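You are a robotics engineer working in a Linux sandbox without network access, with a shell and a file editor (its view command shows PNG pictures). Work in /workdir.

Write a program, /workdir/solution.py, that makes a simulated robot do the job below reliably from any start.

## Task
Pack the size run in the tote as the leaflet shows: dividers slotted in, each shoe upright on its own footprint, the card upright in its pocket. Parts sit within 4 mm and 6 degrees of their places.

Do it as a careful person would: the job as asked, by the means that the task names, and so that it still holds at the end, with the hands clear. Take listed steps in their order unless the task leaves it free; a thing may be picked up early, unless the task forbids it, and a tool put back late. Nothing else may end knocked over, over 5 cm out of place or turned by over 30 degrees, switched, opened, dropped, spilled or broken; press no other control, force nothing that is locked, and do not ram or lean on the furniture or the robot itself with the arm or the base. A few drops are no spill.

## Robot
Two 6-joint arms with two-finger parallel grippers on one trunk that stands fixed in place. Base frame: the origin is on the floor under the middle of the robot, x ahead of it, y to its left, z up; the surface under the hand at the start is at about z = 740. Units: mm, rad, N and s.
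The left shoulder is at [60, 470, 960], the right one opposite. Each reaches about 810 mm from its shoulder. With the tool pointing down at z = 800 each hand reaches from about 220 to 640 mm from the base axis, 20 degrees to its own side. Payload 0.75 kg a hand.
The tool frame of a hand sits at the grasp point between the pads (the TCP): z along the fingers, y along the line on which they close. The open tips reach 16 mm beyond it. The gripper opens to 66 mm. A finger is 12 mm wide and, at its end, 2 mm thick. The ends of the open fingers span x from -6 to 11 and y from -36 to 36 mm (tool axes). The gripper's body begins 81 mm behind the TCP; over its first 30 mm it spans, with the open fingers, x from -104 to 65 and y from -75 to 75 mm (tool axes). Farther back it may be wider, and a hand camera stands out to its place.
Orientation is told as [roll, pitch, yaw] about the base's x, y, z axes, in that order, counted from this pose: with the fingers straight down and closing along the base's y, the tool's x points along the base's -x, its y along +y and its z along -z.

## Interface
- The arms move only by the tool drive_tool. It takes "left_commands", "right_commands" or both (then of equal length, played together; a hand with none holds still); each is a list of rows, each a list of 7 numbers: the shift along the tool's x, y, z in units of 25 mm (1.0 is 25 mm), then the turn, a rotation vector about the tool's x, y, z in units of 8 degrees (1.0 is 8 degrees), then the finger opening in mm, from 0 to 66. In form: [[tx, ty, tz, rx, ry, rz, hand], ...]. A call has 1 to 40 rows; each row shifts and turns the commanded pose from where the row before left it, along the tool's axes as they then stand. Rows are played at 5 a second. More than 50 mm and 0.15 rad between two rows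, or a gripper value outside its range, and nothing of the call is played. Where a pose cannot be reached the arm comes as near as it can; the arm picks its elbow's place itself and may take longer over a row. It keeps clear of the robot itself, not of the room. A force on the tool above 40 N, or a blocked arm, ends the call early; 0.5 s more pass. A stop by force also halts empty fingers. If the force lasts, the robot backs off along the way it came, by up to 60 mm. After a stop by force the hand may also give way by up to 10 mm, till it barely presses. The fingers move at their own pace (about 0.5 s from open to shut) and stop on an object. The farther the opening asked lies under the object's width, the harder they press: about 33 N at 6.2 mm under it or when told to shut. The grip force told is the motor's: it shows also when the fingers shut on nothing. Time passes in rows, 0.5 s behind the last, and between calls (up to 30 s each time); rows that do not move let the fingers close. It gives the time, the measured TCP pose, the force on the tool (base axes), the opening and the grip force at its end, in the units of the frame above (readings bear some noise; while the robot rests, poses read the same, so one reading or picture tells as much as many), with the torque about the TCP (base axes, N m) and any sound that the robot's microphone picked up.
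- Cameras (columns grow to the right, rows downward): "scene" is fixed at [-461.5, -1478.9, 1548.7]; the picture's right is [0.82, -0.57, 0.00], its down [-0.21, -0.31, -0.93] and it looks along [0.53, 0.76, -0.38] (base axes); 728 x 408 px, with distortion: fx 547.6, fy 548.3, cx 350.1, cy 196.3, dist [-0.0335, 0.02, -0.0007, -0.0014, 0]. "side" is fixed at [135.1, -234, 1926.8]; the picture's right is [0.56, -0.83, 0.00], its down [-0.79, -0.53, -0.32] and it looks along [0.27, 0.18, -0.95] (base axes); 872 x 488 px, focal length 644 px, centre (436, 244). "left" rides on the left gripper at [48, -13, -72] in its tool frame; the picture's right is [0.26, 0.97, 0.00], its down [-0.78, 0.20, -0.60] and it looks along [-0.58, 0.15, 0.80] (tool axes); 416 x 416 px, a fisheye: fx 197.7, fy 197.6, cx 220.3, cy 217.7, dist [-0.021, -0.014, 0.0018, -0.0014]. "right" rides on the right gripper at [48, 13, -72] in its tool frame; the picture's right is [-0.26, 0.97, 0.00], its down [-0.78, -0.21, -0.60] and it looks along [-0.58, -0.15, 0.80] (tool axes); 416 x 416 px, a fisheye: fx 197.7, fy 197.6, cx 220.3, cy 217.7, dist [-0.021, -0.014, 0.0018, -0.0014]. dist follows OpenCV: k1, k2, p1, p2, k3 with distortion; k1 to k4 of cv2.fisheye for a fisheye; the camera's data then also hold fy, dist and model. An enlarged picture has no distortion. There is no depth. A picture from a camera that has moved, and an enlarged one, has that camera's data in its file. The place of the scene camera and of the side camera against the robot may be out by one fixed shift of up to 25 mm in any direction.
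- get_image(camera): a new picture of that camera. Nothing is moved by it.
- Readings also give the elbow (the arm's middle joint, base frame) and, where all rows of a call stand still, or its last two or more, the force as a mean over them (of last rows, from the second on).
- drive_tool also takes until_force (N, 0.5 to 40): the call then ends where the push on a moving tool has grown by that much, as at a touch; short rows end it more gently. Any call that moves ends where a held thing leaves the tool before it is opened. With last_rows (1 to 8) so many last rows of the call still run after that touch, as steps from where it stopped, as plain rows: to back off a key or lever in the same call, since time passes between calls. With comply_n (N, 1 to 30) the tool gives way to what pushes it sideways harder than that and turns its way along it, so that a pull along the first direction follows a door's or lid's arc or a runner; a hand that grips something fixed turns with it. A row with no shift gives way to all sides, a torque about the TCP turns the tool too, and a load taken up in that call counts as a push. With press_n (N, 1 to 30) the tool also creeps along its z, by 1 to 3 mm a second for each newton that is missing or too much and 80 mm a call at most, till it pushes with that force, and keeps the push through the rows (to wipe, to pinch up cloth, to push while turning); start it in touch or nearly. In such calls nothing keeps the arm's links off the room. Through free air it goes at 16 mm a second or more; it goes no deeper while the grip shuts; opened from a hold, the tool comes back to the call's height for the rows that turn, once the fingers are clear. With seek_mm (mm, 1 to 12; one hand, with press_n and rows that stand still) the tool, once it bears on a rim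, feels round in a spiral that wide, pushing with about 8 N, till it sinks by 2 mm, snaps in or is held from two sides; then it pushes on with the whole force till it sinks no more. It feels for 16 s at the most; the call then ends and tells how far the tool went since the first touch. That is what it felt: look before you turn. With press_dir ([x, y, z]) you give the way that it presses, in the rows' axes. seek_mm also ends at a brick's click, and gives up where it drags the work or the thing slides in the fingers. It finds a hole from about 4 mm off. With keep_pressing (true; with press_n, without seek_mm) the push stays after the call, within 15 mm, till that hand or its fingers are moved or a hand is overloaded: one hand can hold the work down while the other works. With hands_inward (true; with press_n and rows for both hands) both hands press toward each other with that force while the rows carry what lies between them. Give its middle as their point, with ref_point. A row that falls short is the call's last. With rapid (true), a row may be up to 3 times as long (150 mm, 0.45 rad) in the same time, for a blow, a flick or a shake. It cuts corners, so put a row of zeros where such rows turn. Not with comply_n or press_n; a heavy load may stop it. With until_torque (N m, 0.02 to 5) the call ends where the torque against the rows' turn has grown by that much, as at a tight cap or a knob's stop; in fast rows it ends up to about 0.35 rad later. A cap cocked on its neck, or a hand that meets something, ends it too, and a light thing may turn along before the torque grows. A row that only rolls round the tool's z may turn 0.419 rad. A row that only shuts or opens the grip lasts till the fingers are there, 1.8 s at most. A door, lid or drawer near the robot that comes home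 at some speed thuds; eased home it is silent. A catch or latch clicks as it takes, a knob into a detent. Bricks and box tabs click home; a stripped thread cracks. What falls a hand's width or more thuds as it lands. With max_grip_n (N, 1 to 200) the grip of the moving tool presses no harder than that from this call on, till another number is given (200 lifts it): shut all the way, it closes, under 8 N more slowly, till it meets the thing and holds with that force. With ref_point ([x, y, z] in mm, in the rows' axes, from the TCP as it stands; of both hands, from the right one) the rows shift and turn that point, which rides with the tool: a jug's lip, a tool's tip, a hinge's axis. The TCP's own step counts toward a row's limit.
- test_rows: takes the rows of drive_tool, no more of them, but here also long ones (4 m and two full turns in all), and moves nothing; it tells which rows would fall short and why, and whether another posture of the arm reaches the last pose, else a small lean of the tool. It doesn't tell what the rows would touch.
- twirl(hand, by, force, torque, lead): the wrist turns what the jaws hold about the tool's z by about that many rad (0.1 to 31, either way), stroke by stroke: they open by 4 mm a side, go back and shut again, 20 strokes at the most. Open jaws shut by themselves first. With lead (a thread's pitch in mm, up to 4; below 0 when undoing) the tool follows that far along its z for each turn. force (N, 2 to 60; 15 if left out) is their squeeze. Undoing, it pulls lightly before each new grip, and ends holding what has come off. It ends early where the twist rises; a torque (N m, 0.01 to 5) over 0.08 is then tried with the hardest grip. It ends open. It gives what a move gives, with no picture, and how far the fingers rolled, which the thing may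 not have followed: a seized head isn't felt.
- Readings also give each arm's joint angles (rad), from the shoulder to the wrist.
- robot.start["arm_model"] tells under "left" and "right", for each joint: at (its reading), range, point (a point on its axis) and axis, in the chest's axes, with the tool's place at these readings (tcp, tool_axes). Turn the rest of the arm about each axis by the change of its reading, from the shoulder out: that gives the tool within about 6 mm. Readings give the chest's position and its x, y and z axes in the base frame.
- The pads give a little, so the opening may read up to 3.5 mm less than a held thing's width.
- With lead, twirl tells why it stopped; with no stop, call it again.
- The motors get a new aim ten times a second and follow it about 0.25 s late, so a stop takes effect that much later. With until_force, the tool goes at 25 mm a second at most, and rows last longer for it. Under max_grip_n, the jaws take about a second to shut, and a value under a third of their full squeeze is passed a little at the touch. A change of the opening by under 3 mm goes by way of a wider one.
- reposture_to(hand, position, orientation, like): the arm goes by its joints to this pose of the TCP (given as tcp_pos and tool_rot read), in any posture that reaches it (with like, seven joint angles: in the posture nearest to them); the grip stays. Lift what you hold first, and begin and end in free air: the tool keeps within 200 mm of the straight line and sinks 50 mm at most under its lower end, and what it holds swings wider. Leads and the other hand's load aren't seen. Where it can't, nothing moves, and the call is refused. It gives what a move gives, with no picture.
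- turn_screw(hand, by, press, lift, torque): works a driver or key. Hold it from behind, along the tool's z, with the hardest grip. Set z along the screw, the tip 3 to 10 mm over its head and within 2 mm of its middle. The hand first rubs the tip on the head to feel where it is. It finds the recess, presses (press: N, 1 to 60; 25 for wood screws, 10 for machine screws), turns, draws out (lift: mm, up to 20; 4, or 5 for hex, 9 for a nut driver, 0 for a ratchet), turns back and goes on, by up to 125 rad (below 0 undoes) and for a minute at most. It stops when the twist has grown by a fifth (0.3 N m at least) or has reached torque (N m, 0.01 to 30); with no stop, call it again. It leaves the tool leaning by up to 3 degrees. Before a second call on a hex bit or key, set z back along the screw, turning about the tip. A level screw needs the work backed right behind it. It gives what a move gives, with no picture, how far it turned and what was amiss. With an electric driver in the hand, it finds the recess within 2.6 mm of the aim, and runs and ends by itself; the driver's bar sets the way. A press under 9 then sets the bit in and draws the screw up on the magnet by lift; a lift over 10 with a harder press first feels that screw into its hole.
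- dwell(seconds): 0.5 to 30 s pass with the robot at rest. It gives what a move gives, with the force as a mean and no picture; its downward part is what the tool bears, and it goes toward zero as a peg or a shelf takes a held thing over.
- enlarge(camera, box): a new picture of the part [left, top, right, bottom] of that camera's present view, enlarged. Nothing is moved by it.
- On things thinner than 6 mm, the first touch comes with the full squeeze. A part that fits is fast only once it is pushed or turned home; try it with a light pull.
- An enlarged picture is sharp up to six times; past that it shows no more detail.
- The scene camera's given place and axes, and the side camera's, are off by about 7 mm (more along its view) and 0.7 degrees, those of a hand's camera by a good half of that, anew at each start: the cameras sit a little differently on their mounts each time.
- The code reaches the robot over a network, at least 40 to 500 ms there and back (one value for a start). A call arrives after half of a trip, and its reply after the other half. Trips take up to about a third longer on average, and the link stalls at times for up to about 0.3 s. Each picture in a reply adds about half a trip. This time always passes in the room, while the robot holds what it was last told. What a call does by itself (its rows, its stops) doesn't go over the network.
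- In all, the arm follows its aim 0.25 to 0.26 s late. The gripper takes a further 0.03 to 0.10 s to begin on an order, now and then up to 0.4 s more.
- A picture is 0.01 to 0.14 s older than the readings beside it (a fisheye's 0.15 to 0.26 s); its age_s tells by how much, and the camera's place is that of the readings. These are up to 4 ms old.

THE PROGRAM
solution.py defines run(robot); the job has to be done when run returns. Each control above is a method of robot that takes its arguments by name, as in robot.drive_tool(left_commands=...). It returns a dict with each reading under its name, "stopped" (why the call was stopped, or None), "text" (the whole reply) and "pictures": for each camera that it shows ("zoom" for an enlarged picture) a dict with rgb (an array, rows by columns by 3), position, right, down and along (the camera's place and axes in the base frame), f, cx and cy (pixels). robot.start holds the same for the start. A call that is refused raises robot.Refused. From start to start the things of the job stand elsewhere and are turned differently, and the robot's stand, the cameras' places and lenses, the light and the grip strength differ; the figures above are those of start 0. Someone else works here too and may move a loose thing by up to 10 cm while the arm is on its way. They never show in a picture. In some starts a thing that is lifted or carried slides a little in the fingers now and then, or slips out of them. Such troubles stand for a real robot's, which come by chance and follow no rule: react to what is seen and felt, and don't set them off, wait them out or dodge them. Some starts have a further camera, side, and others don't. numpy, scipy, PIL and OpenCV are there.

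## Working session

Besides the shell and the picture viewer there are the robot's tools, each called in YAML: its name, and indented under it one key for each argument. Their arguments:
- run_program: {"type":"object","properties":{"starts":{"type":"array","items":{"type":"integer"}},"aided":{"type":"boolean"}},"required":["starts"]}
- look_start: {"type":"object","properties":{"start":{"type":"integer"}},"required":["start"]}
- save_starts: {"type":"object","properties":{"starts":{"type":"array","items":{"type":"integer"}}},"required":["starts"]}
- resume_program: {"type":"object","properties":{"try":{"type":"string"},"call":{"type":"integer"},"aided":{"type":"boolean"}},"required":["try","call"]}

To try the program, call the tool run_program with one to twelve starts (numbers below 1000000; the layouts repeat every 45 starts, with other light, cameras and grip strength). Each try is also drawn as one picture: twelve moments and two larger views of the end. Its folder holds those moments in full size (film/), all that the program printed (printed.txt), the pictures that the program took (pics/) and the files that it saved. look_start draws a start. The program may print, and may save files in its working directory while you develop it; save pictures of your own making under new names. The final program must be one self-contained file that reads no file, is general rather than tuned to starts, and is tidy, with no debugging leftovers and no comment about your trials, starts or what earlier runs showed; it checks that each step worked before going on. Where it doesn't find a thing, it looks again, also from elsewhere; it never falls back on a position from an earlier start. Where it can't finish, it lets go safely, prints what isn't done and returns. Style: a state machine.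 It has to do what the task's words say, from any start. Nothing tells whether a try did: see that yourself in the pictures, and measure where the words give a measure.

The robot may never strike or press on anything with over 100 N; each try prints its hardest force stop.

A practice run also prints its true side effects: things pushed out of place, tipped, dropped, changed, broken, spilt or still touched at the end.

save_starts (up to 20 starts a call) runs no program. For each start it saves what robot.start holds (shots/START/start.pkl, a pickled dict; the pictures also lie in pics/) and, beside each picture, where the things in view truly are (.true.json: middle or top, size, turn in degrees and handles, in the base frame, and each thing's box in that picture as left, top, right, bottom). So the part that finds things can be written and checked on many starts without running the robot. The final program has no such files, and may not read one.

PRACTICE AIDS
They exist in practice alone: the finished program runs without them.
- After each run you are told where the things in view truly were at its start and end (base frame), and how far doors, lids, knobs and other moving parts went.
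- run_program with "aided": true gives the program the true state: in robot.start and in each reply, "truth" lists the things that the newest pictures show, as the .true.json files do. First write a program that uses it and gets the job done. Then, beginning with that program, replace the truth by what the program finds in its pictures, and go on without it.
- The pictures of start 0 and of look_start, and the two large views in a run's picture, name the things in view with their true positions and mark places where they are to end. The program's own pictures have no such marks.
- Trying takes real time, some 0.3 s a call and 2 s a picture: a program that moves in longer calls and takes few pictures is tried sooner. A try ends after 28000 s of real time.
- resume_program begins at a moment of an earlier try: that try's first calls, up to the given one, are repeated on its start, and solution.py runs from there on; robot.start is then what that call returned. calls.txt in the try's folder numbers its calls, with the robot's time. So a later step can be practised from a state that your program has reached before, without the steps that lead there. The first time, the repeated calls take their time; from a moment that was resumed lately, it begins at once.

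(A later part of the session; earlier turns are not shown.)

```bash
cd /workdir/dev && cat src/40_vision.py
```

```text
# ---------------------------------------------------------------- pictures

# Per material: its tint, and how much each part of the tint varies.
TINTS, TINT_SPREADS = np.hsplit(np.float32([
    [0.52, 0.22, 1.00, 0.16, 0.10, 0.12],
    [0.19, -1.15, 1.00, 0.10, 0.28, 0.12],
    [-0.65, -0.30, 0.96, 0.22, 0.12, 0.12],
    [1.10, -0.08, 1.00, 0.22, 0.12, 0.12],
    [0.35, -0.44, 0.90, 0.08, 0.11, 0.12],
    [-0.08, 0.14, 0.92, 0.05, 0.06, 0.09],
    [0.14, 0.07, 1.05, 0.05, 0.05, 0.07],
    [0.00, 0.00, 0.68, 0.12, 0.12, 0.08],
    [0.03, -0.03, 1.04, 0.045, 0.055, 0.09],
    [0.05, -0.19, 1.07, 0.03, 0.04, 0.06],
    [0.12, -0.17, 0.98, 0.06, 0.07, 0.10]]), 2)
ON_TABLE = spread((10, 10, 1.5), (0.7, 0.7, 6))     # how far a standing thing may be from where it is expected


def tint(rgb):
    """log(R/G), log(B/G) and, with a small weight, the log of the brightness."""
    logs = np.log(np.maximum(rgb, 0) + 6)
    return np.stack([logs[..., 0] - logs[..., 1], logs[..., 2] - logs[..., 1], 0.2 * logs.max(-1)], -1)


def grey_balance(rgb):
    """Channel gains that make the palest parts of a picture neutral."""
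    pixels = cv2.GaussianBlur(rgb.astype(np.float32), (0, 0), 1.5).reshape(-1, 3)
    pixels = pixels[pixels.max(1) < 250]
    pale = np.median(pixels[pixels.min(1) >= np.percentile(pixels.min(1), 92)], 0) + 1
    return pale[1] / pale * np.float32([1.02, 1, 0.98])


def cast(camera, rays, bodies):
    """Per unit ray, given in the camera's axes: the distance, the material and the index of the first body met."""
    depth = np.full(len(rays), np.inf)
    material, owner = np.full(len(rays), ANY), np.full(len(rays), -1)
    for index, body in enumerate(bodies):
        points = apply(inverse(camera) @ body.pose, body.mesh.points)
        middle = unit(unit(points).mean(0))
        width = (unit(points) @ middle).min()
        near = np.flatnonzero(rays @ middle >= (width if width > 0 else -1))
        a, b, c = points[body.mesh.faces.T]
        normals = np.cross(b - a, c - a)
        height = (normals * a).sum(1)
        front = np.flatnonzero(height < -1e-9)
        if not len(near) or not len(front):
            continue
        inside = np.ones((len(near), len(front)), bool)
        for p, q in ((a, b), (b, c), (c, a)):
            inside &= rays[near] @ np.cross(p[front], q[front]).T <= 0
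        ray, face = np.nonzero(inside)
        ray, face = near[ray], front[face]
        far = height[face] / (rays[ray] * normals[face]).sum(1)
        order = np.argsort(-far)
        order = order[far[order] < depth[ray[order]]]
        ray = ray[order]
        depth[ray], material[ray], owner[ray] = far[order], body.mesh.materials[face[order]], index
    return depth, material, owner


class View:
    """A picture, its lens and the pose of its camera."""

    def __init__(self, picture, pose, gains):
        self.pose, self.gains = pose, gains
        self.f = picture["f"]
        self.focal = np.array([self.f, picture.get("fy", self.f)])
        self.centre = np.array([picture["cx"], picture["cy"]]) - 0.5
        self.fisheye = picture["dist"] if picture.get("model") == "fisheye" else None
        self.rgb = picture["rgb"].astype(np.float32) * np.float32(gains)
        self.size = np.array(self.rgb.shape[1::-1])
        self.covers = []

    def shares(self):
        """Per pixel, how likely each material is, in a frame of zeros."""
        tints = tint(cv2.GaussianBlur(self.rgb, (0, 0), 0.7))
        distance = (((tints[:, :, None] - TINTS) / TINT_SPREADS) ** 2).sum(-1)
        odds = (1 + distance / 12) ** -7.5 / TINT_SPREADS.prod(1) ** 0.5
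        return np.pad(odds / odds.sum(-1, keepdims=True), ((1, 1), (1, 1), (0, 0)))

    def pixels(self, rays):
        """Where rays, given in the camera's axes, meet the picture."""
        if self.fisheye is None:
            scale = 1 / np.maximum(rays[..., 2], 1e-6)
        else:
            across = np.hypot(rays[..., 0], rays[..., 1]) + 1e-9
            angle = np.minimum(np.arctan2(across, rays[..., 2]), 1.3)
            scale = angle * np.polyval(np.r_[self.fisheye[::-1], 1].astype(angle.dtype), angle ** 2) / across
        return rays[..., :2] * scale[..., None] * self.focal + self.centre

    def shows(self, rays):
        pixels = self.pixels(rays)
        inside = ((pixels > 1) & (pixels < self.size - 2)).all(-1)
        return inside & (unit(rays)[..., 2] > np.cos(61 * DEG))

    def share(self, rays, materials):
        """How surely the picture has these materials along these rays."""
        pixels = np.clip(np.rint(self.pixels(rays)) + 1, 0, self.size + 1).astype(int)
        return self.shares[pixels[..., 1], pixels[..., 0], materials]

    def colours(self, rays):
        pixels = np.clip(self.pixels(rays), -1, 9999).astype(np.float32)
        return cv2.remap(self.rgb, pixels[..., 0], pixels[..., 1], cv2.INTER_CUBIC)

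    def local(self, body):
        return apply(inverse(self.pose) @ body.pose, body.mesh.points)

    def outline(self, body, others):
        """Points on the visible borders between the body's materials and what lies beside them.

        Returns the points and the directions across the border, in the camera's axes, and the
        materials behind and ahead of it; the one behind is the more distinctive.
        """
        mesh, points = body.mesh, self.local(body)
        a, b, c = points[mesh.faces.T]
        front = (np.cross(b - a, c - a) * a).sum(1) < 0
        one, two = mesh.sides.T
        painted = front[one] & (mesh.materials[one] != mesh.materials[two])
        start, end = points[mesh.edges[(front[one] != front[two]) | painted].T]
        counts = np.ceil(np.linalg.norm(unit(start) - unit(end), axis=1) * self.f / 4).astype(int)
        edge = np.repeat(np.arange(len(counts)), counts)
        part = ((np.arange(len(edge)) - (np.cumsum(counts) - counts)[edge] + 0.5) / counts[edge])[:, None]
        start, end = start[edge], end[edge]
        first = (1 - part) / np.linalg.norm(start, axis=1, keepdims=True)
        second = part / np.linalg.norm(end, axis=1, keepdims=True)
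        points, across = (first * start + second * end) / (first + second), unit(np.cross(start, end))
        keep = self.shows(points)
        points, across = points[keep], across[keep]

        probes = unit(points)[:, None] + across[:, None] * np.array([-2.5, -0.3, 0.3, 2.5])[:, None] / self.f
        bodies = [body] + [other for other in others if other is not body]
        depth, material, owner = (x.reshape(-1, 4) for x in cast(self.pose, unit(probes.reshape(-1, 3)), bodies))
        distance = np.linalg.norm(points, axis=1)
        keep = (material[:, 0] == material[:, 1]) & (material[:, 2] == material[:, 3])
        keep &= (material[:, 1] != material[:, 2]) & (owner[:, 1:3] == 0).any(1)
        keep &= depth[:, 1:3].max(1) > distance - 1
        keep &= ((owner[:, 1:3] == 0) | (depth[:, 1:3] > distance[:, None] - 1)).all(1)
        keep &= self.shows(probes).all(1) & (material.min(1) < BEIGE) & (material.max(1) < VAGUE)
        covered = cast(self.pose, unit(probes[:, ::3].reshape(-1, 3)), self.covers)[0].reshape(-1, 2).min(1)
        keep &= covered > distance
        flip = np.where(material[:, 1] < material[:, 2], 1, -1)[:, None]
        return points[keep], (across * flip)[keep], material[keep, 1:3].min(1), material[keep, 1:3].max(1)

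    def find_borders(self, points, across, behind, ahead, reach):
        """How far along across, in pixels, one material gives way to the other, and whether it does."""
        steps = np.arange(-reach - 2.75, reach + 3, 0.5)
        tints = tint(self.colours(unit(points)[:, None] + across[:, None] * steps[:, None] / self.f))
        total = np.pad(np.cumsum(tints, 1), ((0, 0), (1, 0), (0, 0)))
        before, after = (total[:, 6:-6] - total[:, :-12]) / 6, (total[:, 12:] - total[:, 6:-6]) / 6
        base = TINTS[np.minimum(ahead, BEIGE)][:, None]
        contrast = np.linalg.norm(TINTS[behind][:, None] - base, axis=-1)
        direction = unit(TINTS[behind][:, None] - base)
        along = ((before - base) * direction).sum(-1)
        astray = np.linalg.norm((before - base - along[..., None] * direction) * (1, 1, 0.4), axis=-1)
        drop = ((before - after) * direction).sum(-1) / contrast * np.clip(along / contrast / 0.4, 0, 1)
        drop /= 1 + (astray / (0.13 + 0.2 * np.abs(along))) ** 4
        pale = np.isin(ahead, (WHITE, CREAM))[:, None] & (np.linalg.norm(after - base, axis=-1) < 0.2)
        drop = np.maximum(drop, 2 * pale * (after - before)[..., 2])    # deep shade beside white has no hue
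        places = steps[5:-6] + 0.25
        best = (np.tanh(drop) * (1 - 0.3 * (places / reach) ** 2)).argmax(1)
        offset, found = places[best], drop[np.arange(len(best)), best] > 0.22

        steps = np.arange(-4, 4.1, 0.5)
        rays = unit(points)[:, None] + across[:, None] * (offset[:, None] + steps)[..., None] / self.f
        colours = self.colours(rays)
        before, after = colours[:, 2:5].mean(1), colours[:, 12:15].mean(1)
        by_hue = (behind == BROWN)[:, None]             # a board's lit edge is brighter than both its sides
        change = unit(np.where(by_hue, unit(after) - unit(before), after - before))
        slope = np.maximum(((colours[:, 2:] - colours[:, :-2]) * change[:, None]).sum(-1), 1e-3)
        centre = np.zeros(len(best))
        for width in (1.6, 1.2, 1.2):
            weight = slope ** 2 * np.exp(-0.5 * ((steps[1:-1] - centre[:, None]) / width) ** 2)
            centre = weight @ steps[1:-1] / weight.sum(1)
        return offset + centre, found & self.shows(rays).all(1)

    def floor_balance(self, tote):
        """The channel gains that give the tote's floor its proper tint beside the footprints."""
        points, across, behind, ahead = self.outline(tote, [])
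        found = self.find_borders(points, across, behind, ahead, 3)[1] & (behind <= RED)
        seen = np.median(tint(self.colours((unit(points) + across * 4 / self.f)[None]))[0, found], 0)
        red, blue, _ = np.exp(1.06 * (TINTS[BLUE] - seen))
        return self.gains * np.array([red, 1, blue])


class Fit:
    """Moves a rigid group of bodies till their borders lie on those in the views.

    The pose is that of the first body. sigma tells how well it is known beforehand, along the
    axes of pivot; reaches are the search widths in pixels of a hand camera, pass by pass.
    """

    def __init__(self, views, group, others, sigma, reaches=(8, 4, 2, 1.5), pivot=None):
        self.pivot = group[0].pose if pivot is None else pivot
        self.vector, self.prior = np.zeros(6), np.diag(1 / sigma ** 2)
        others = [other for other in others if not any(other is body for body in group)]
        for reach in reaches:
            copies = [Body(body.mesh, self.motion @ body.pose) for body in group]
            self.expected = 0
            marks = [self.measure(view, body, copies + others, reach) for view in views for body in copies]
            self.solve(*(np.concatenate(column) for column in zip(*marks)))
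        self.pose = self.motion @ group[0].pose
        self.quality = self.matched / max(self.expected, 1)
        self.sigma = np.sqrt(np.diag(np.linalg.inv(self.information + self.prior)))

    @property
    def motion(self):
        return self.pivot @ from_vector(self.vector) @ inverse(self.pivot)

    def measure(self, view, body, scene, reach):
        """Border points in the pivot's frame, each with the plane on which it was seen."""
        points, across, behind, ahead = view.outline(body, scene)
        self.expected += len(points)
        reach = np.ceil(reach * max(1.0, view.f / 200))
        if len(points):
            offset, found = view.find_borders(points, across, behind, ahead, reach)
            points, across = points[found], (across - unit(points) * offset[:, None] / view.f)[found]
        normals = across @ view.pose[:3, :3].T * view.f / np.linalg.norm(points, axis=1, keepdims=True)
        points = apply(inverse(self.motion @ self.pivot) @ view.pose, points)
        return (points, normals, normals @ view.pose[:3, 3], np.full(len(points), reach),
                np.full(len(points), max(1.0, view.f / 200) ** 0.5))

    def solve(self, points, normals, heights, reach, noise):
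        crowding = 1 + len(points) / 60
        for softness in (1.0, 0.5, 0.35, 0.25, 0.25, 0.25):
            pose = self.pivot @ from_vector(self.vector)
            miss = (apply(pose, points) * normals).sum(1) - heights
            slope = np.c_[normals @ self.pivot[:3, :3], np.cross(points, normals @ pose[:3, :3])]
            weight = 1 / (1 + (miss / (softness * reach)) ** 2) ** 2 / (0.3 * noise) ** 2 / crowding
            self.information = slope.T @ (slope * weight[:, None])
            pull = slope.T @ (miss * weight) + self.prior @ self.vector
            self.vector = self.vector - np.linalg.solve(self.information + self.prior, pull)
        self.matched = int((np.abs(miss) < 1.2 * noise).sum())
        self.closeness = np.exp(-0.5 * (miss / (0.5 * noise)) ** 2).sum() / max(self.expected, 1)


def refine(views, group, others, sigma, pivot=None):
    """The best Fit, searching more and more widely till the group fits well."""
    fits = []
    for reaches in ((2.5, 1.5, 1.2), (5, 3, 1.5, 1.2), (10, 7, 4, 2, 1.2)):
        fits.append(Fit(views, group, others, sigma, reaches, pivot))
        if fits[-1].quality > 0.85:
            break
    return max(fits, key=lambda fit: fit.closeness)


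def likeness(view, group, others, offsets):
    """How well the colours in the view suit the group when it is shifted by each of the offsets."""
    corners = np.vstack([view.local(body) for body in group])
    middle = unit(unit(corners).mean(0))
    axes = np.linalg.svd(unit(corners) - np.outer(unit(corners) @ middle, middle), full_matrices=False)[2][:2]
    angles = np.arctan2(corners @ axes.T, (corners @ middle)[:, None])
    margin = 0.12 * np.ptp(angles, axis=0).max()
    spans = np.tan(np.clip(np.linspace(angles.min(0) - margin, angles.max(0) + margin, 22), -1.3, 1.3))
    rays = unit(middle + np.array(list(itertools.product(*spans.T))) @ axes)
    depth, material, owner = cast(view.pose, rays, group + others)
    own = (owner >= 0) & (owner < len(group)) & (material < ANY)
    if not own.any():
        return np.zeros(len(offsets))
    main = material[own].min()
    keep = own | ((material != main) & (material != VAGUE))
    points = (rays * np.where(own, depth, np.median(depth[own]))[:, None])[keep]
    points = (points + (offsets @ view.pose[:3, :3])[:, None]).astype(np.float32)
    shares = view.share(points, np.where(own, material, main)[keep])
    return shares @ np.where(own, 1, -1)[keep] / own.sum()


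def moved(group, pose):
    """Copies of the bodies, moved together so that the first has this pose."""
    return [Body(body.mesh, pose @ inverse(group[0].pose) @ body.pose) for body in group]


def move(group, pose):
    for body, copy in zip(group, moved(group, pose)):
        body.pose = copy.pose


def distinct(results, count, angle):
    """Of (score, pose) pairs, the best poses that are turned by at least this angle against each other."""
    best = []
    for _, pose in sorted(results, key=lambda result: -result[0]):
        if len(best) < count and all(apart(pose, other)[1] > angle for other in best):
            best.append(pose)
    return best


def search(views, group, others, poses, width, steps):
    """Slides the group about each of the poses, by up to width; yields the best score and pose for each."""
    offsets = lattice(np.linspace(-width, width, steps), [0])
    for pose in poses:
        scores = sum(likeness(view, moved(group, pose), others, offsets) for view in views)
        yield scores.max(), shift(*offsets[scores.argmax()]) @ pose


def unexplained(views, material, known, blur, heights):
    """Spots at these heights where the material shows though no known body accounts for it, best first."""
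    grid = np.stack(np.meshgrid(np.arange(-320, 330, 8.0), np.arange(-760, 730, 8.0), heights), -1)
    total, count = np.zeros(grid.shape[:3]), np.zeros(grid.shape[:3])
    for view in views:
        rays = unit(apply(inverse(view.pose), grid))
        open_to_view = view.shows(rays)
        open_to_view[open_to_view] = cast(view.pose, rays[open_to_view], view.covers)[2] < 0
        shown = open_to_view & (view.share(rays, material) > 0.5)
        shown[shown] = cast(view.pose, rays[shown], known)[1] != material
        weight = open_to_view * (rays @ view.pose[2, :3]) ** 4
        total, count = total + shown * weight, count + weight
    score = cv2.GaussianBlur(total / (count + 0.1), (0, 0), blur / 8).reshape(total.shape)
    peaks = (score == cv2.dilate(score.max(2), np.ones((9, 9)))[..., None]) & (score > 0.12)
    return grid[peaks][np.argsort(-score[peaks])]


def best_views(views, spot, count):
    """The views that show most of the space round this spot, and most steeply."""
    def worth(view):
        rays = unit(apply(inverse(view.pose), spot + lattice((-60, 0, 60), [0])))
        return (view.shows(rays) & (cast(view.pose, rays, view.covers)[2] < 0)) @ (rays @ view.pose[2, :3]) ** 2
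    return sorted(filter(worth, views), key=worth, reverse=True)[:count]


def find(views, group, known, material):
    """Searches the table for the group, which stands upright. Returns a Fit or None."""
    size = np.ptp(np.vstack([body.points for body in group]), axis=0).max()
    for spot in unexplained(views, material, known, size / 9, [30])[:4]:
        near = best_views(views, spot, 2)
        poses = [shift(*spot[:2]) @ turn_z(yaw * DEG) for yaw in range(0, 360, 15)]
        fits = []
        for pose in distinct(search(near, group, known, poses, 49, 15), 4, 40):
            turned = [pose @ turn_z(yaw * DEG) for yaw in (-10, -5, 0, 5, 10)]
            start = moved(group, distinct(search(near, group, known, turned, 12, 7), 1, 0)[0])
            fits += [Fit([view], start, known, ON_TABLE, (6, 4, 2.5, 1.5), shift(*pose[:3, 3])) for view in near]
        fit = max(fits, key=lambda fit: fit.closeness * fit.matched / (fit.matched + 25))
        LOG('find', material, spot, [(round(f.quality, 2), round(float(f.closeness), 2)) for f in fits], fit.matched, fit.pose[:3, 3], round(heading(fit.pose) / DEG, 1), views=near, bodies=moved(group, fit.pose), others=known)
        if fit.quality > 0.45 and fit.matched > 15:
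            return fit
    return None


class Novelty:
    """A small picture round a spot: how much better each material suits the view than what is known to be there."""

    HALF, PITCH = 48, 3.5

    def __init__(self, view, spot, known):
        towards = apply(inverse(view.pose), spot)
        along = unit(towards)
        right = unit(np.cross((0, 1, 0), along))
        axes = np.c_[right, np.cross(along, right), along]
        self.pose, self.f = view.pose @ frame(axes), np.linalg.norm(towards) / self.PITCH
        rays = unit(lattice(range(-self.HALF, self.HALF + 1), [self.f]))
        depth, material, _ = cast(self.pose, rays, known + view.covers)
        shares = view.share(rays @ axes.T, slice(None))
        expected = np.where(material < ANY, shares[np.arange(len(rays)), material % ANY], shares[:, BROWN:].sum(1))
        gains = np.pad((shares - np.maximum(expected, 0.3)[:, None]) * view.shows(rays @ axes.T)[:, None], ((0, 0), (0, 2)))
        size = (2 * self.HALF + 1,) * 2
        self.gains = cv2.GaussianBlur(np.float32(gains).reshape(*size, -1), (0, 0), 0.8)
        self.depth, self.rays = (depth * rays[:, 2]).reshape(size), rays.reshape(*size, 3)

    def scores(self, body, offsets, stride):
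        """The gain over the body's visible surface, with the body shifted by each of the offsets."""
        rays = self.rays[::stride, ::stride].reshape(-1, 3)
        depth, material, owner = cast(self.pose, rays, [body])
        points, offsets = np.float32(rays[owner == 0] * depth[owner == 0, None]), np.float32(offsets @ self.pose[:3, :3])
        x, y, z = points.T[:, None] + offsets.T[..., None]
        i, j = (np.clip(across / z * np.float32(self.f) + (self.HALF + 0.5), 0, 2 * self.HALF).astype(int) for across in (x, y))
        return (self.gains[i, j, material[owner == 0]] * (z < self.depth[i, j]) * (points[:, 2] / z) ** 2).sum(1)


def find_fallen(views, mesh, known, spot):
    """Searches round the spot for a body in any attitude, in views from different sides. Returns the best Fit."""
    spot, middle = np.r_[spot[:2], 65], shift(z=-0.4 * mesh.points[:, 2].max())
    novelties = [Novelty(view, spot, known) for view in views]

    def slid(poses, offsets, stride):
        for pose in poses:
            scores = sum(novelty.scores(Body(mesh, pose @ middle), offsets, stride) for novelty in novelties)
            yield scores.max(), shift(*offsets[scores.argmax()]) @ pose

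    poses = [shift(*spot) @ turn_z(yaw * DEG) @ turn_y(pitch * DEG) @ turn_x(roll * DEG)
             for yaw in range(0, 360, 24) for pitch in (-54, -27, 0, 27, 54) for roll in range(0, 360, 36)]
    results = []
    for pose in distinct(slid(poses, lattice(range(-60, 61, 12), range(-45, 46, 15)), 3), 10, 45):
        for step in (14, 9, 5):
            turned = [pose @ from_vector(np.r_[0, 0, 0, turn] * DEG) for turn in lattice((-step, 0, step))]
            score, pose = max(slid(turned, lattice(np.linspace(-step, step, 5)), 2), key=lambda result: result[0])
        results.append((score, pose))
    fits = [Fit(views, [Body(mesh, pose @ middle)], known, spread(8, 8), (5, 3, 2, 1.5), pose) for pose in distinct(results, 4, 15)]
    fit = max(fits, key=lambda fit: fit.closeness * fit.matched / (fit.matched + 100))
    LOG('fallen', spot, sorted(int(r[0]) for r in results)[::-1], [(round(f.quality, 2), round(float(f.closeness), 2)) for f in fits], fit.matched, fit.pose[:3, 3], Rotation.from_matrix(fit.pose[:3, :3]).as_euler('ZYX', True), views=views, bodies=[Body(mesh, fit.pose)], others=known)
    return refine(views, [Body(mesh, fit.pose)], known, spread(4, 4))
```

```bash
cd /workdir/dev && cat src/50_arm.py
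```

```text
# ---------------------------------------------------------------- an arm

UPPER_ARM, UPPER_BEND, FOREARM, WRIST = 305.85, 0.1959, 300.0, 199.8
REACH, SPARE = 603.0, 6.0                   # of the wrist from the shoulder; what plans leave for corrections
JOINT_LIMITS = np.array([(-2.9, -1.7, 0.3, -2.9, 0.25, -2.95), (2.9, 1.15, 2.95, 2.9, 2.1, 2.95)])
OPEN = 66.0
UP = np.array([0.0, 0.0, 1.0])
FINGERTIPS = shift(-3, 0, -12)              # the tool, from the point where the pads meet a thing


def links(joints):
    """The poses of the elbow, the wrist and the tool, from the shoulder."""
    elbow = turn_z(joints[0]) @ turn_y(joints[1] + UPPER_BEND) @ shift(z=UPPER_ARM) @ turn_y(joints[2] - UPPER_BEND)
    wrist = elbow @ shift(z=FOREARM) @ turn_z(joints[3]) @ turn_y(joints[4])
    return elbow, wrist, wrist @ turn_z(joints[5]) @ shift(z=WRIST)


def joints_for(tools):
    """The joint angles that bring the tool nearest to poses from the shoulder, and what reach it lacks."""
    x, y, z = np.moveaxis(tools[..., :3, 3] - WRIST * tools[..., :3, 2], -1, 0)
    distance = np.sqrt(x * x + y * y + z * z)
    bend = np.arccos((np.clip(distance, 50, REACH) ** 2 - UPPER_ARM ** 2 - FOREARM ** 2) / (2 * UPPER_ARM * FOREARM))
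    waist = np.arctan2(y, x)
    upper = np.arccos(z / distance) - np.arctan2(FOREARM * np.sin(bend), UPPER_ARM + FOREARM * np.cos(bend))
    c, s, cf, sf = (f(angle)[..., None] for angle in (waist, upper + bend) for f in (np.cos, np.sin))
    x, y, z = np.moveaxis(tools[..., :3, :3], -2, 0)
    x, y = c * x + s * y, c * y - s * x
    x, z = cf * x - sf * z, sf * x + cf * z
    joints = [waist, upper - UPPER_BEND, bend + UPPER_BEND, np.arctan2(y[..., 2], x[..., 2]),
              np.arccos(np.clip(z[..., 2], -1, 1)), np.arctan2(z[..., 1], -z[..., 0])]
    return np.stack(joints, -1), distance - REACH


def aim_for(joints, senses):
    """The command at which the soft joints, turning in these senses, come to rest at these angles."""
    lever = np.hypot(*links(joints)[1][:2, 3]) / 1000
    sag, friction = np.array([(0, 2.2 * lever, 0.55, 0, 0, 0), (0.06, 1.7 * lever, 0.48, 0.2, 0.2, 0.13)]) * DEG
    return joints - sag + senses * friction


def steps_between(path):
    """The shift and turn, in the tool's axes, from each set of joint angles to the next."""
    poses = [links(joints)[2] for joints in path]
    return np.array([to_vector(inverse(a) @ b) for a, b in zip(poses, poses[1:])])


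def aslant(tool, height):
    """The pose, shifted aside so that tilted fingers that are this much higher still pass the thing between them."""
    closing = tool[:3, 1]
    return shift(*-closing[:2] * closing[2] * min(height, 25) / max(1 - closing[2] ** 2, 0.2)) @ tool


def camera_pose(picture):
    axes = np.array([picture["right"], picture["down"], picture["along"]]).T
    return frame(Rotation.from_matrix(axes).as_matrix(), picture["position"])


class Arm:
    """One arm with its camera. Its joints and poses are the true ones, as far as it is calibrated."""

    # How far the shoulder, the joints' zeros and the camera's mount may be from where they are told.
    DOUBT = np.r_[spread((60, 60, 20), (1, 1, 10)), np.full(6, 3 * DEG), spread(6, 0.7)]

    def __init__(self, robot, side, pair, floor):
        self.robot, self.side, self.sign = robot, side, 1 if side == "left" else -1
        self.pair = pair
        self.told_shoulder = shift(60, 470 * self.sign, 960)
        self.rough_shoulder = floor @ self.told_shoulder
        self.errors, self.sightings = np.zeros(18), []
        self.note(robot.start)
        self.aim, self.senses, self.opening = self.readings, np.ones(6), OPEN
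        self.bias, self.at_rest = np.zeros(6), True
        picture = robot.start["pictures"][side]
        self.told_mount = inverse(self.told_shoulder @ links(self.readings)[2]) @ camera_pose(picture)
        self.lens = View(picture, np.eye(4), 1)
        self.balances = []
        self.load = self.hold = None
        self.width, self.slipped = 0.0, False

    # where it is

    def note(self, reply):
        turned = [self.sign * -1, 1, 1, self.sign * -1, 1, self.sign * -1]
        self.readings = np.array(reply[self.side + "_joint angles"])[[0, 1, 3, 4, 5, 6]] * turned
        self.gap, self.force = reply[self.side + "_finger_gap"], np.array(reply[self.side + "_ft_force"])

    @property
    def shoulder(self):
        return self.rough_shoulder @ from_vector(self.errors[:6])

    @property
    def joints(self):
        return self.readings + self.errors[6:12]

    @property
    def mount(self):
        return self.told_mount @ from_vector(self.errors[12:])

    @property
    def tool(self):
        return self.shoulder @ links(self.joints)[2]

    def nearest(self, tool):
        return joints_for(inverse(self.shoulder) @ tool)[0]

    def allows(self, joints):
        readings = joints - self.errors[6:12]
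        return ((readings > JOINT_LIMITS[0]) & (readings < JOINT_LIMITS[1])).all(-1)

    def strain(self, tools):
        """What it costs to work at these poses: a stretched arm is unsteady."""
        joints, lack = joints_for(inverse(self.shoulder) @ tools)
        return np.where((lack < -SPARE) & self.allows(joints), (np.maximum(lack + 50, 0) / 38) ** 2, np.inf)

    def reaches(self, tools):
        return self.strain(tools) < np.inf

    def limbs(self, joints=None, gap=None):
        """The arm as bodies, the two fingers first."""
        joints, gap = self.joints if joints is None else joints, self.gap if gap is None else gap
        shoulder = self.shoulder
        elbow, _, tool = (shoulder @ pose for pose in links(joints))
        return [Body(FINGER, tool @ shift(y=gap / 2)), Body(OTHER_FINGER, tool @ shift(y=-gap / 2)),
                Body(PALM, tool), Body(FOREARM_MESH, elbow),
                Body(UPPER_ARM_MESH, shoulder @ turn_z(joints[0]) @ turn_y(joints[1]))]

    def carried(self, joints=None):
        """What the hand holds, as a list of bodies."""
        tool = self.shoulder @ links(self.joints if joints is None else joints)[2]
        return [Body(self.load.mesh, tool @ self.hold)] if self.load else []

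    def calibrate(self):
        """Fits the errors to the sightings of the tote; returns by how many sigmas each is missed."""
        def misses(errors):
            shoulder, mount = self.rough_shoulder @ from_vector(errors[:6]), self.told_mount @ from_vector(errors[12:])
            return np.concatenate([
                weight @ to_vector(inverse(camera) @ shoulder @ links(readings + errors[6:12])[2] @ mount)
                for readings, camera, weight in self.sightings] + [errors / self.DOUBT])

        result = least_squares(misses, self.errors, x_scale=self.DOUBT, max_nfev=4)
        self.errors = result.x
        return np.linalg.norm(result.fun[:-18].reshape(-1, 6), axis=1)

    # moving

    def take_command(self):
        """Commands the pose that was read at the start, so that the aim is known from here on."""
        position, orientation, like = (list(self.robot.start[f"{self.side}_{name}"])
                                       for name in ("tcp_pos", "tool_rot", "joint angles"))
        with contextlib.suppress(self.robot.Refused):
            self.note(self.robot.reposture_to(hand=self.side, position=position, orientation=orientation, like=like))

    def follow(self, path, opening=None, pace=40, rest=0):
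        """Goes through these joint angles, by pace mm a row at most."""
        self.opening = self.opening if opening is None else opening
        aims, readings = [self.aim], self.readings
        for goal in path:
            change = (goal - self.errors[6:12] - readings) * self.senses
            readings = np.where((change < -0.1 * DEG) | (change > 0), goal - self.errors[6:12], readings)
            self.senses = np.where(change < -0.1 * DEG, -self.senses, self.senses)
            aim = aim_for(readings, self.senses) + self.bias
            steps = steps_between(np.linspace(aims[-1], aim, 9)).reshape(-1, 2, 3)
            count = int(8 * (np.linalg.norm(steps, axis=2) / (pace, pace / 330)).max()) + 1
            aims += list(np.linspace(aims[-1], aim, count + 1)[1:])
        aims += aims[-1:] * rest
        for first in range(0, len(aims) - 1, 40):
            batch = aims[first:first + 41]
            rows = [row + [float(self.opening)] for row in (steps_between(batch) / spread(25, 8)).tolist()]
            reply = self.robot.drive_tool(**{self.side + "_commands": rows})
            for arm in self.pair:
                arm.note(reply)
            self.at_rest = False
            self.aim = self.readings if reply["stopped"] or "the commanded pose" in reply["text"] else batch[-1]
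            if reply["stopped"]:
                self.slipped = "left the tool" in reply["stopped"] and self.gap < 1
                raise Trouble(f"the {self.side} arm was stopped: {reply['stopped']}")
        self.bias = (self.bias + self.aim - aim_for(self.readings, self.senses)) / 2

    def slide(self, *tools, **options):
        """Goes from pose to pose in straight lines."""
        path = []
        for start, end in zip((self.tool,) + tools, tools):
            step = to_vector(inverse(start) @ end)
            count = int(np.linalg.norm(step / spread(12, 6))) + 1
            path += [self.nearest(start @ from_vector(step * part / count)) for part in range(1, count + 1)]
        return self.follow(path, **options)

    def grip(self, opening):
        self.follow([], min(opening, OPEN), rest=2)
        self.bias = np.zeros(6)

    def feels(self):
        """Whether the gap between the shut fingers suits what they are to hold."""
        return abs(self.gap - self.width) < 1.5 + 0.3 * self.width and not self.slipped

    def seize(self, part, pose, width):
        """Shuts the fingers on the part, which is at this pose."""
        self.grip(0)
        LOG('  gap', self.gap, width)
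        self.width, self.slipped = width, False
        if not self.feels():
            raise Trouble(f"the fingers have missed the {part.name}")
        self.load, self.hold = part, inverse(self.tool) @ pose

    def let_go(self):
        """Opens the fingers a little and draws them off."""
        self.load = None
        self.grip(self.gap + 10)
        self.slide(shift(z=25) @ aslant(self.tool, 25), pace=20)

    @property
    def foot(self):
        """The ends of the load's underside, or else the fingertips, in the tool's axes."""
        if self.load:
            return apply(self.hold, [(self.load.half, 0, 0), (-self.load.half, 0, 0)])
        return apply(inverse(FINGERTIPS), [(0, 25, 0), (0, -25, 0)])

    def stray(self, tool):
        """How far the foot is aside from where this pose would put it."""
        return np.linalg.norm((apply(self.tool, self.foot) - apply(tool, self.foot))[:, :2], axis=1).max()

    def eased(self, tool):
        """The pose, leaned a little about the foot so that the big, sticky joints need not go sideways."""
        pivot = apply(tool, self.foot).mean(0)
        wrist, wanted = (apply(pose, (0, 0, -WRIST)) for pose in (self.tool, tool))
        turn = np.clip(np.cross(UP, wrist - wanted) / (wanted[2] - pivot[2]), -DEG, DEG)
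        return from_vector(np.r_[pivot, turn]) @ shift(*-pivot) @ tool

    def above(self, tool):
        return self.tool[2, 3] - tool[2, 3]

    def ease_to(self, tool, height):
        self.slide(self.eased(shift(z=height) @ tool))

    def settle(self, tool, tolerance):
        """Brings the foot within the tolerance over or under where this pose would put it."""
        height = self.above(tool)
        for _ in range(5):
            if self.stray(tool) < tolerance:
                return
            self.ease_to(tool, height)
            LOG('    settle', round(self.stray(tool), 1), round(self.above(tool), 1), self.force)

    def lower(self, tool, step, tolerance=np.inf, slack=3):
        """Goes down to the pose in steps, within the tolerance of its line.

        It backs off from what it meets, unless no more than the slack is left to go.
        """
        def line(height):
            return tool if self.load else aslant(tool, height)

        rebuffs = 0
        for _ in range(40):
            if self.above(tool) < 1.2:
                return
            self.settle(line(self.above(tool)), tolerance)
            above = max(self.above(tool), 1)
            height = above - above / np.ceil(above / step)
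            self.ease_to(line(height), height)
            lag = self.above(tool) - height
            LOG('    lower', round(height), 'stray', round(self.stray(line(height)), 1), 'lag', round(lag, 1), self.force, self.gap)
            if lag > 1.5 and self.force[2] > max(7, 15 - 2 * lag):
                if self.above(tool) < slack:
                    return
                rebuffs, self.bias = rebuffs + 1, np.zeros(6)
                self.ease_to(line(height), self.above(tool) + 5)
                if rebuffs == 3:
                    break
                self.settle(line(height), 1.0)
        raise Trouble(f"the {self.side} hand meets something on its way down")

    def rise(self, height):
        """Goes straight up till the hand and its load are at least this high."""
        for _ in range(3):
            lack = height - min(body.points[:, 2].min() for body in self.limbs()[:3] + self.carried())
            if lack > 0:
                self.slide(shift(z=lack + 5) @ self.tool, pace=20)

    # looking

    def look(self, points=None):
        """A view from the hand's camera, enlarged to these points if that gains anything."""
        if not all(arm.at_rest for arm in self.pair):
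            reply = self.robot.dwell(seconds=0.5)
            for arm in self.pair:
                arm.note(reply)
                arm.at_rest = True
        pose = self.tool @ self.mount
        region = None
        if points is not None:
            pixels = self.lens.pixels(apply(inverse(pose), points))
            middle, half = (pixels.min(0) + pixels.max(0)) / 2, np.ptp(pixels, axis=0).max() / 2 + 6
            if np.linalg.norm(np.abs(middle - self.lens.centre) + half) < 0.95 * self.lens.f:
                region = np.r_[middle - half, middle + half].round().tolist()
        if region:
            picture = self.robot.enlarge(camera=self.side, box=region)["pictures"]["zoom"]
        else:
            picture = self.robot.get_image(camera=self.side)["pictures"][self.side]
        return View(picture, pose, np.median(self.balances, 0) if self.balances else grey_balance(picture["rgb"]))
```

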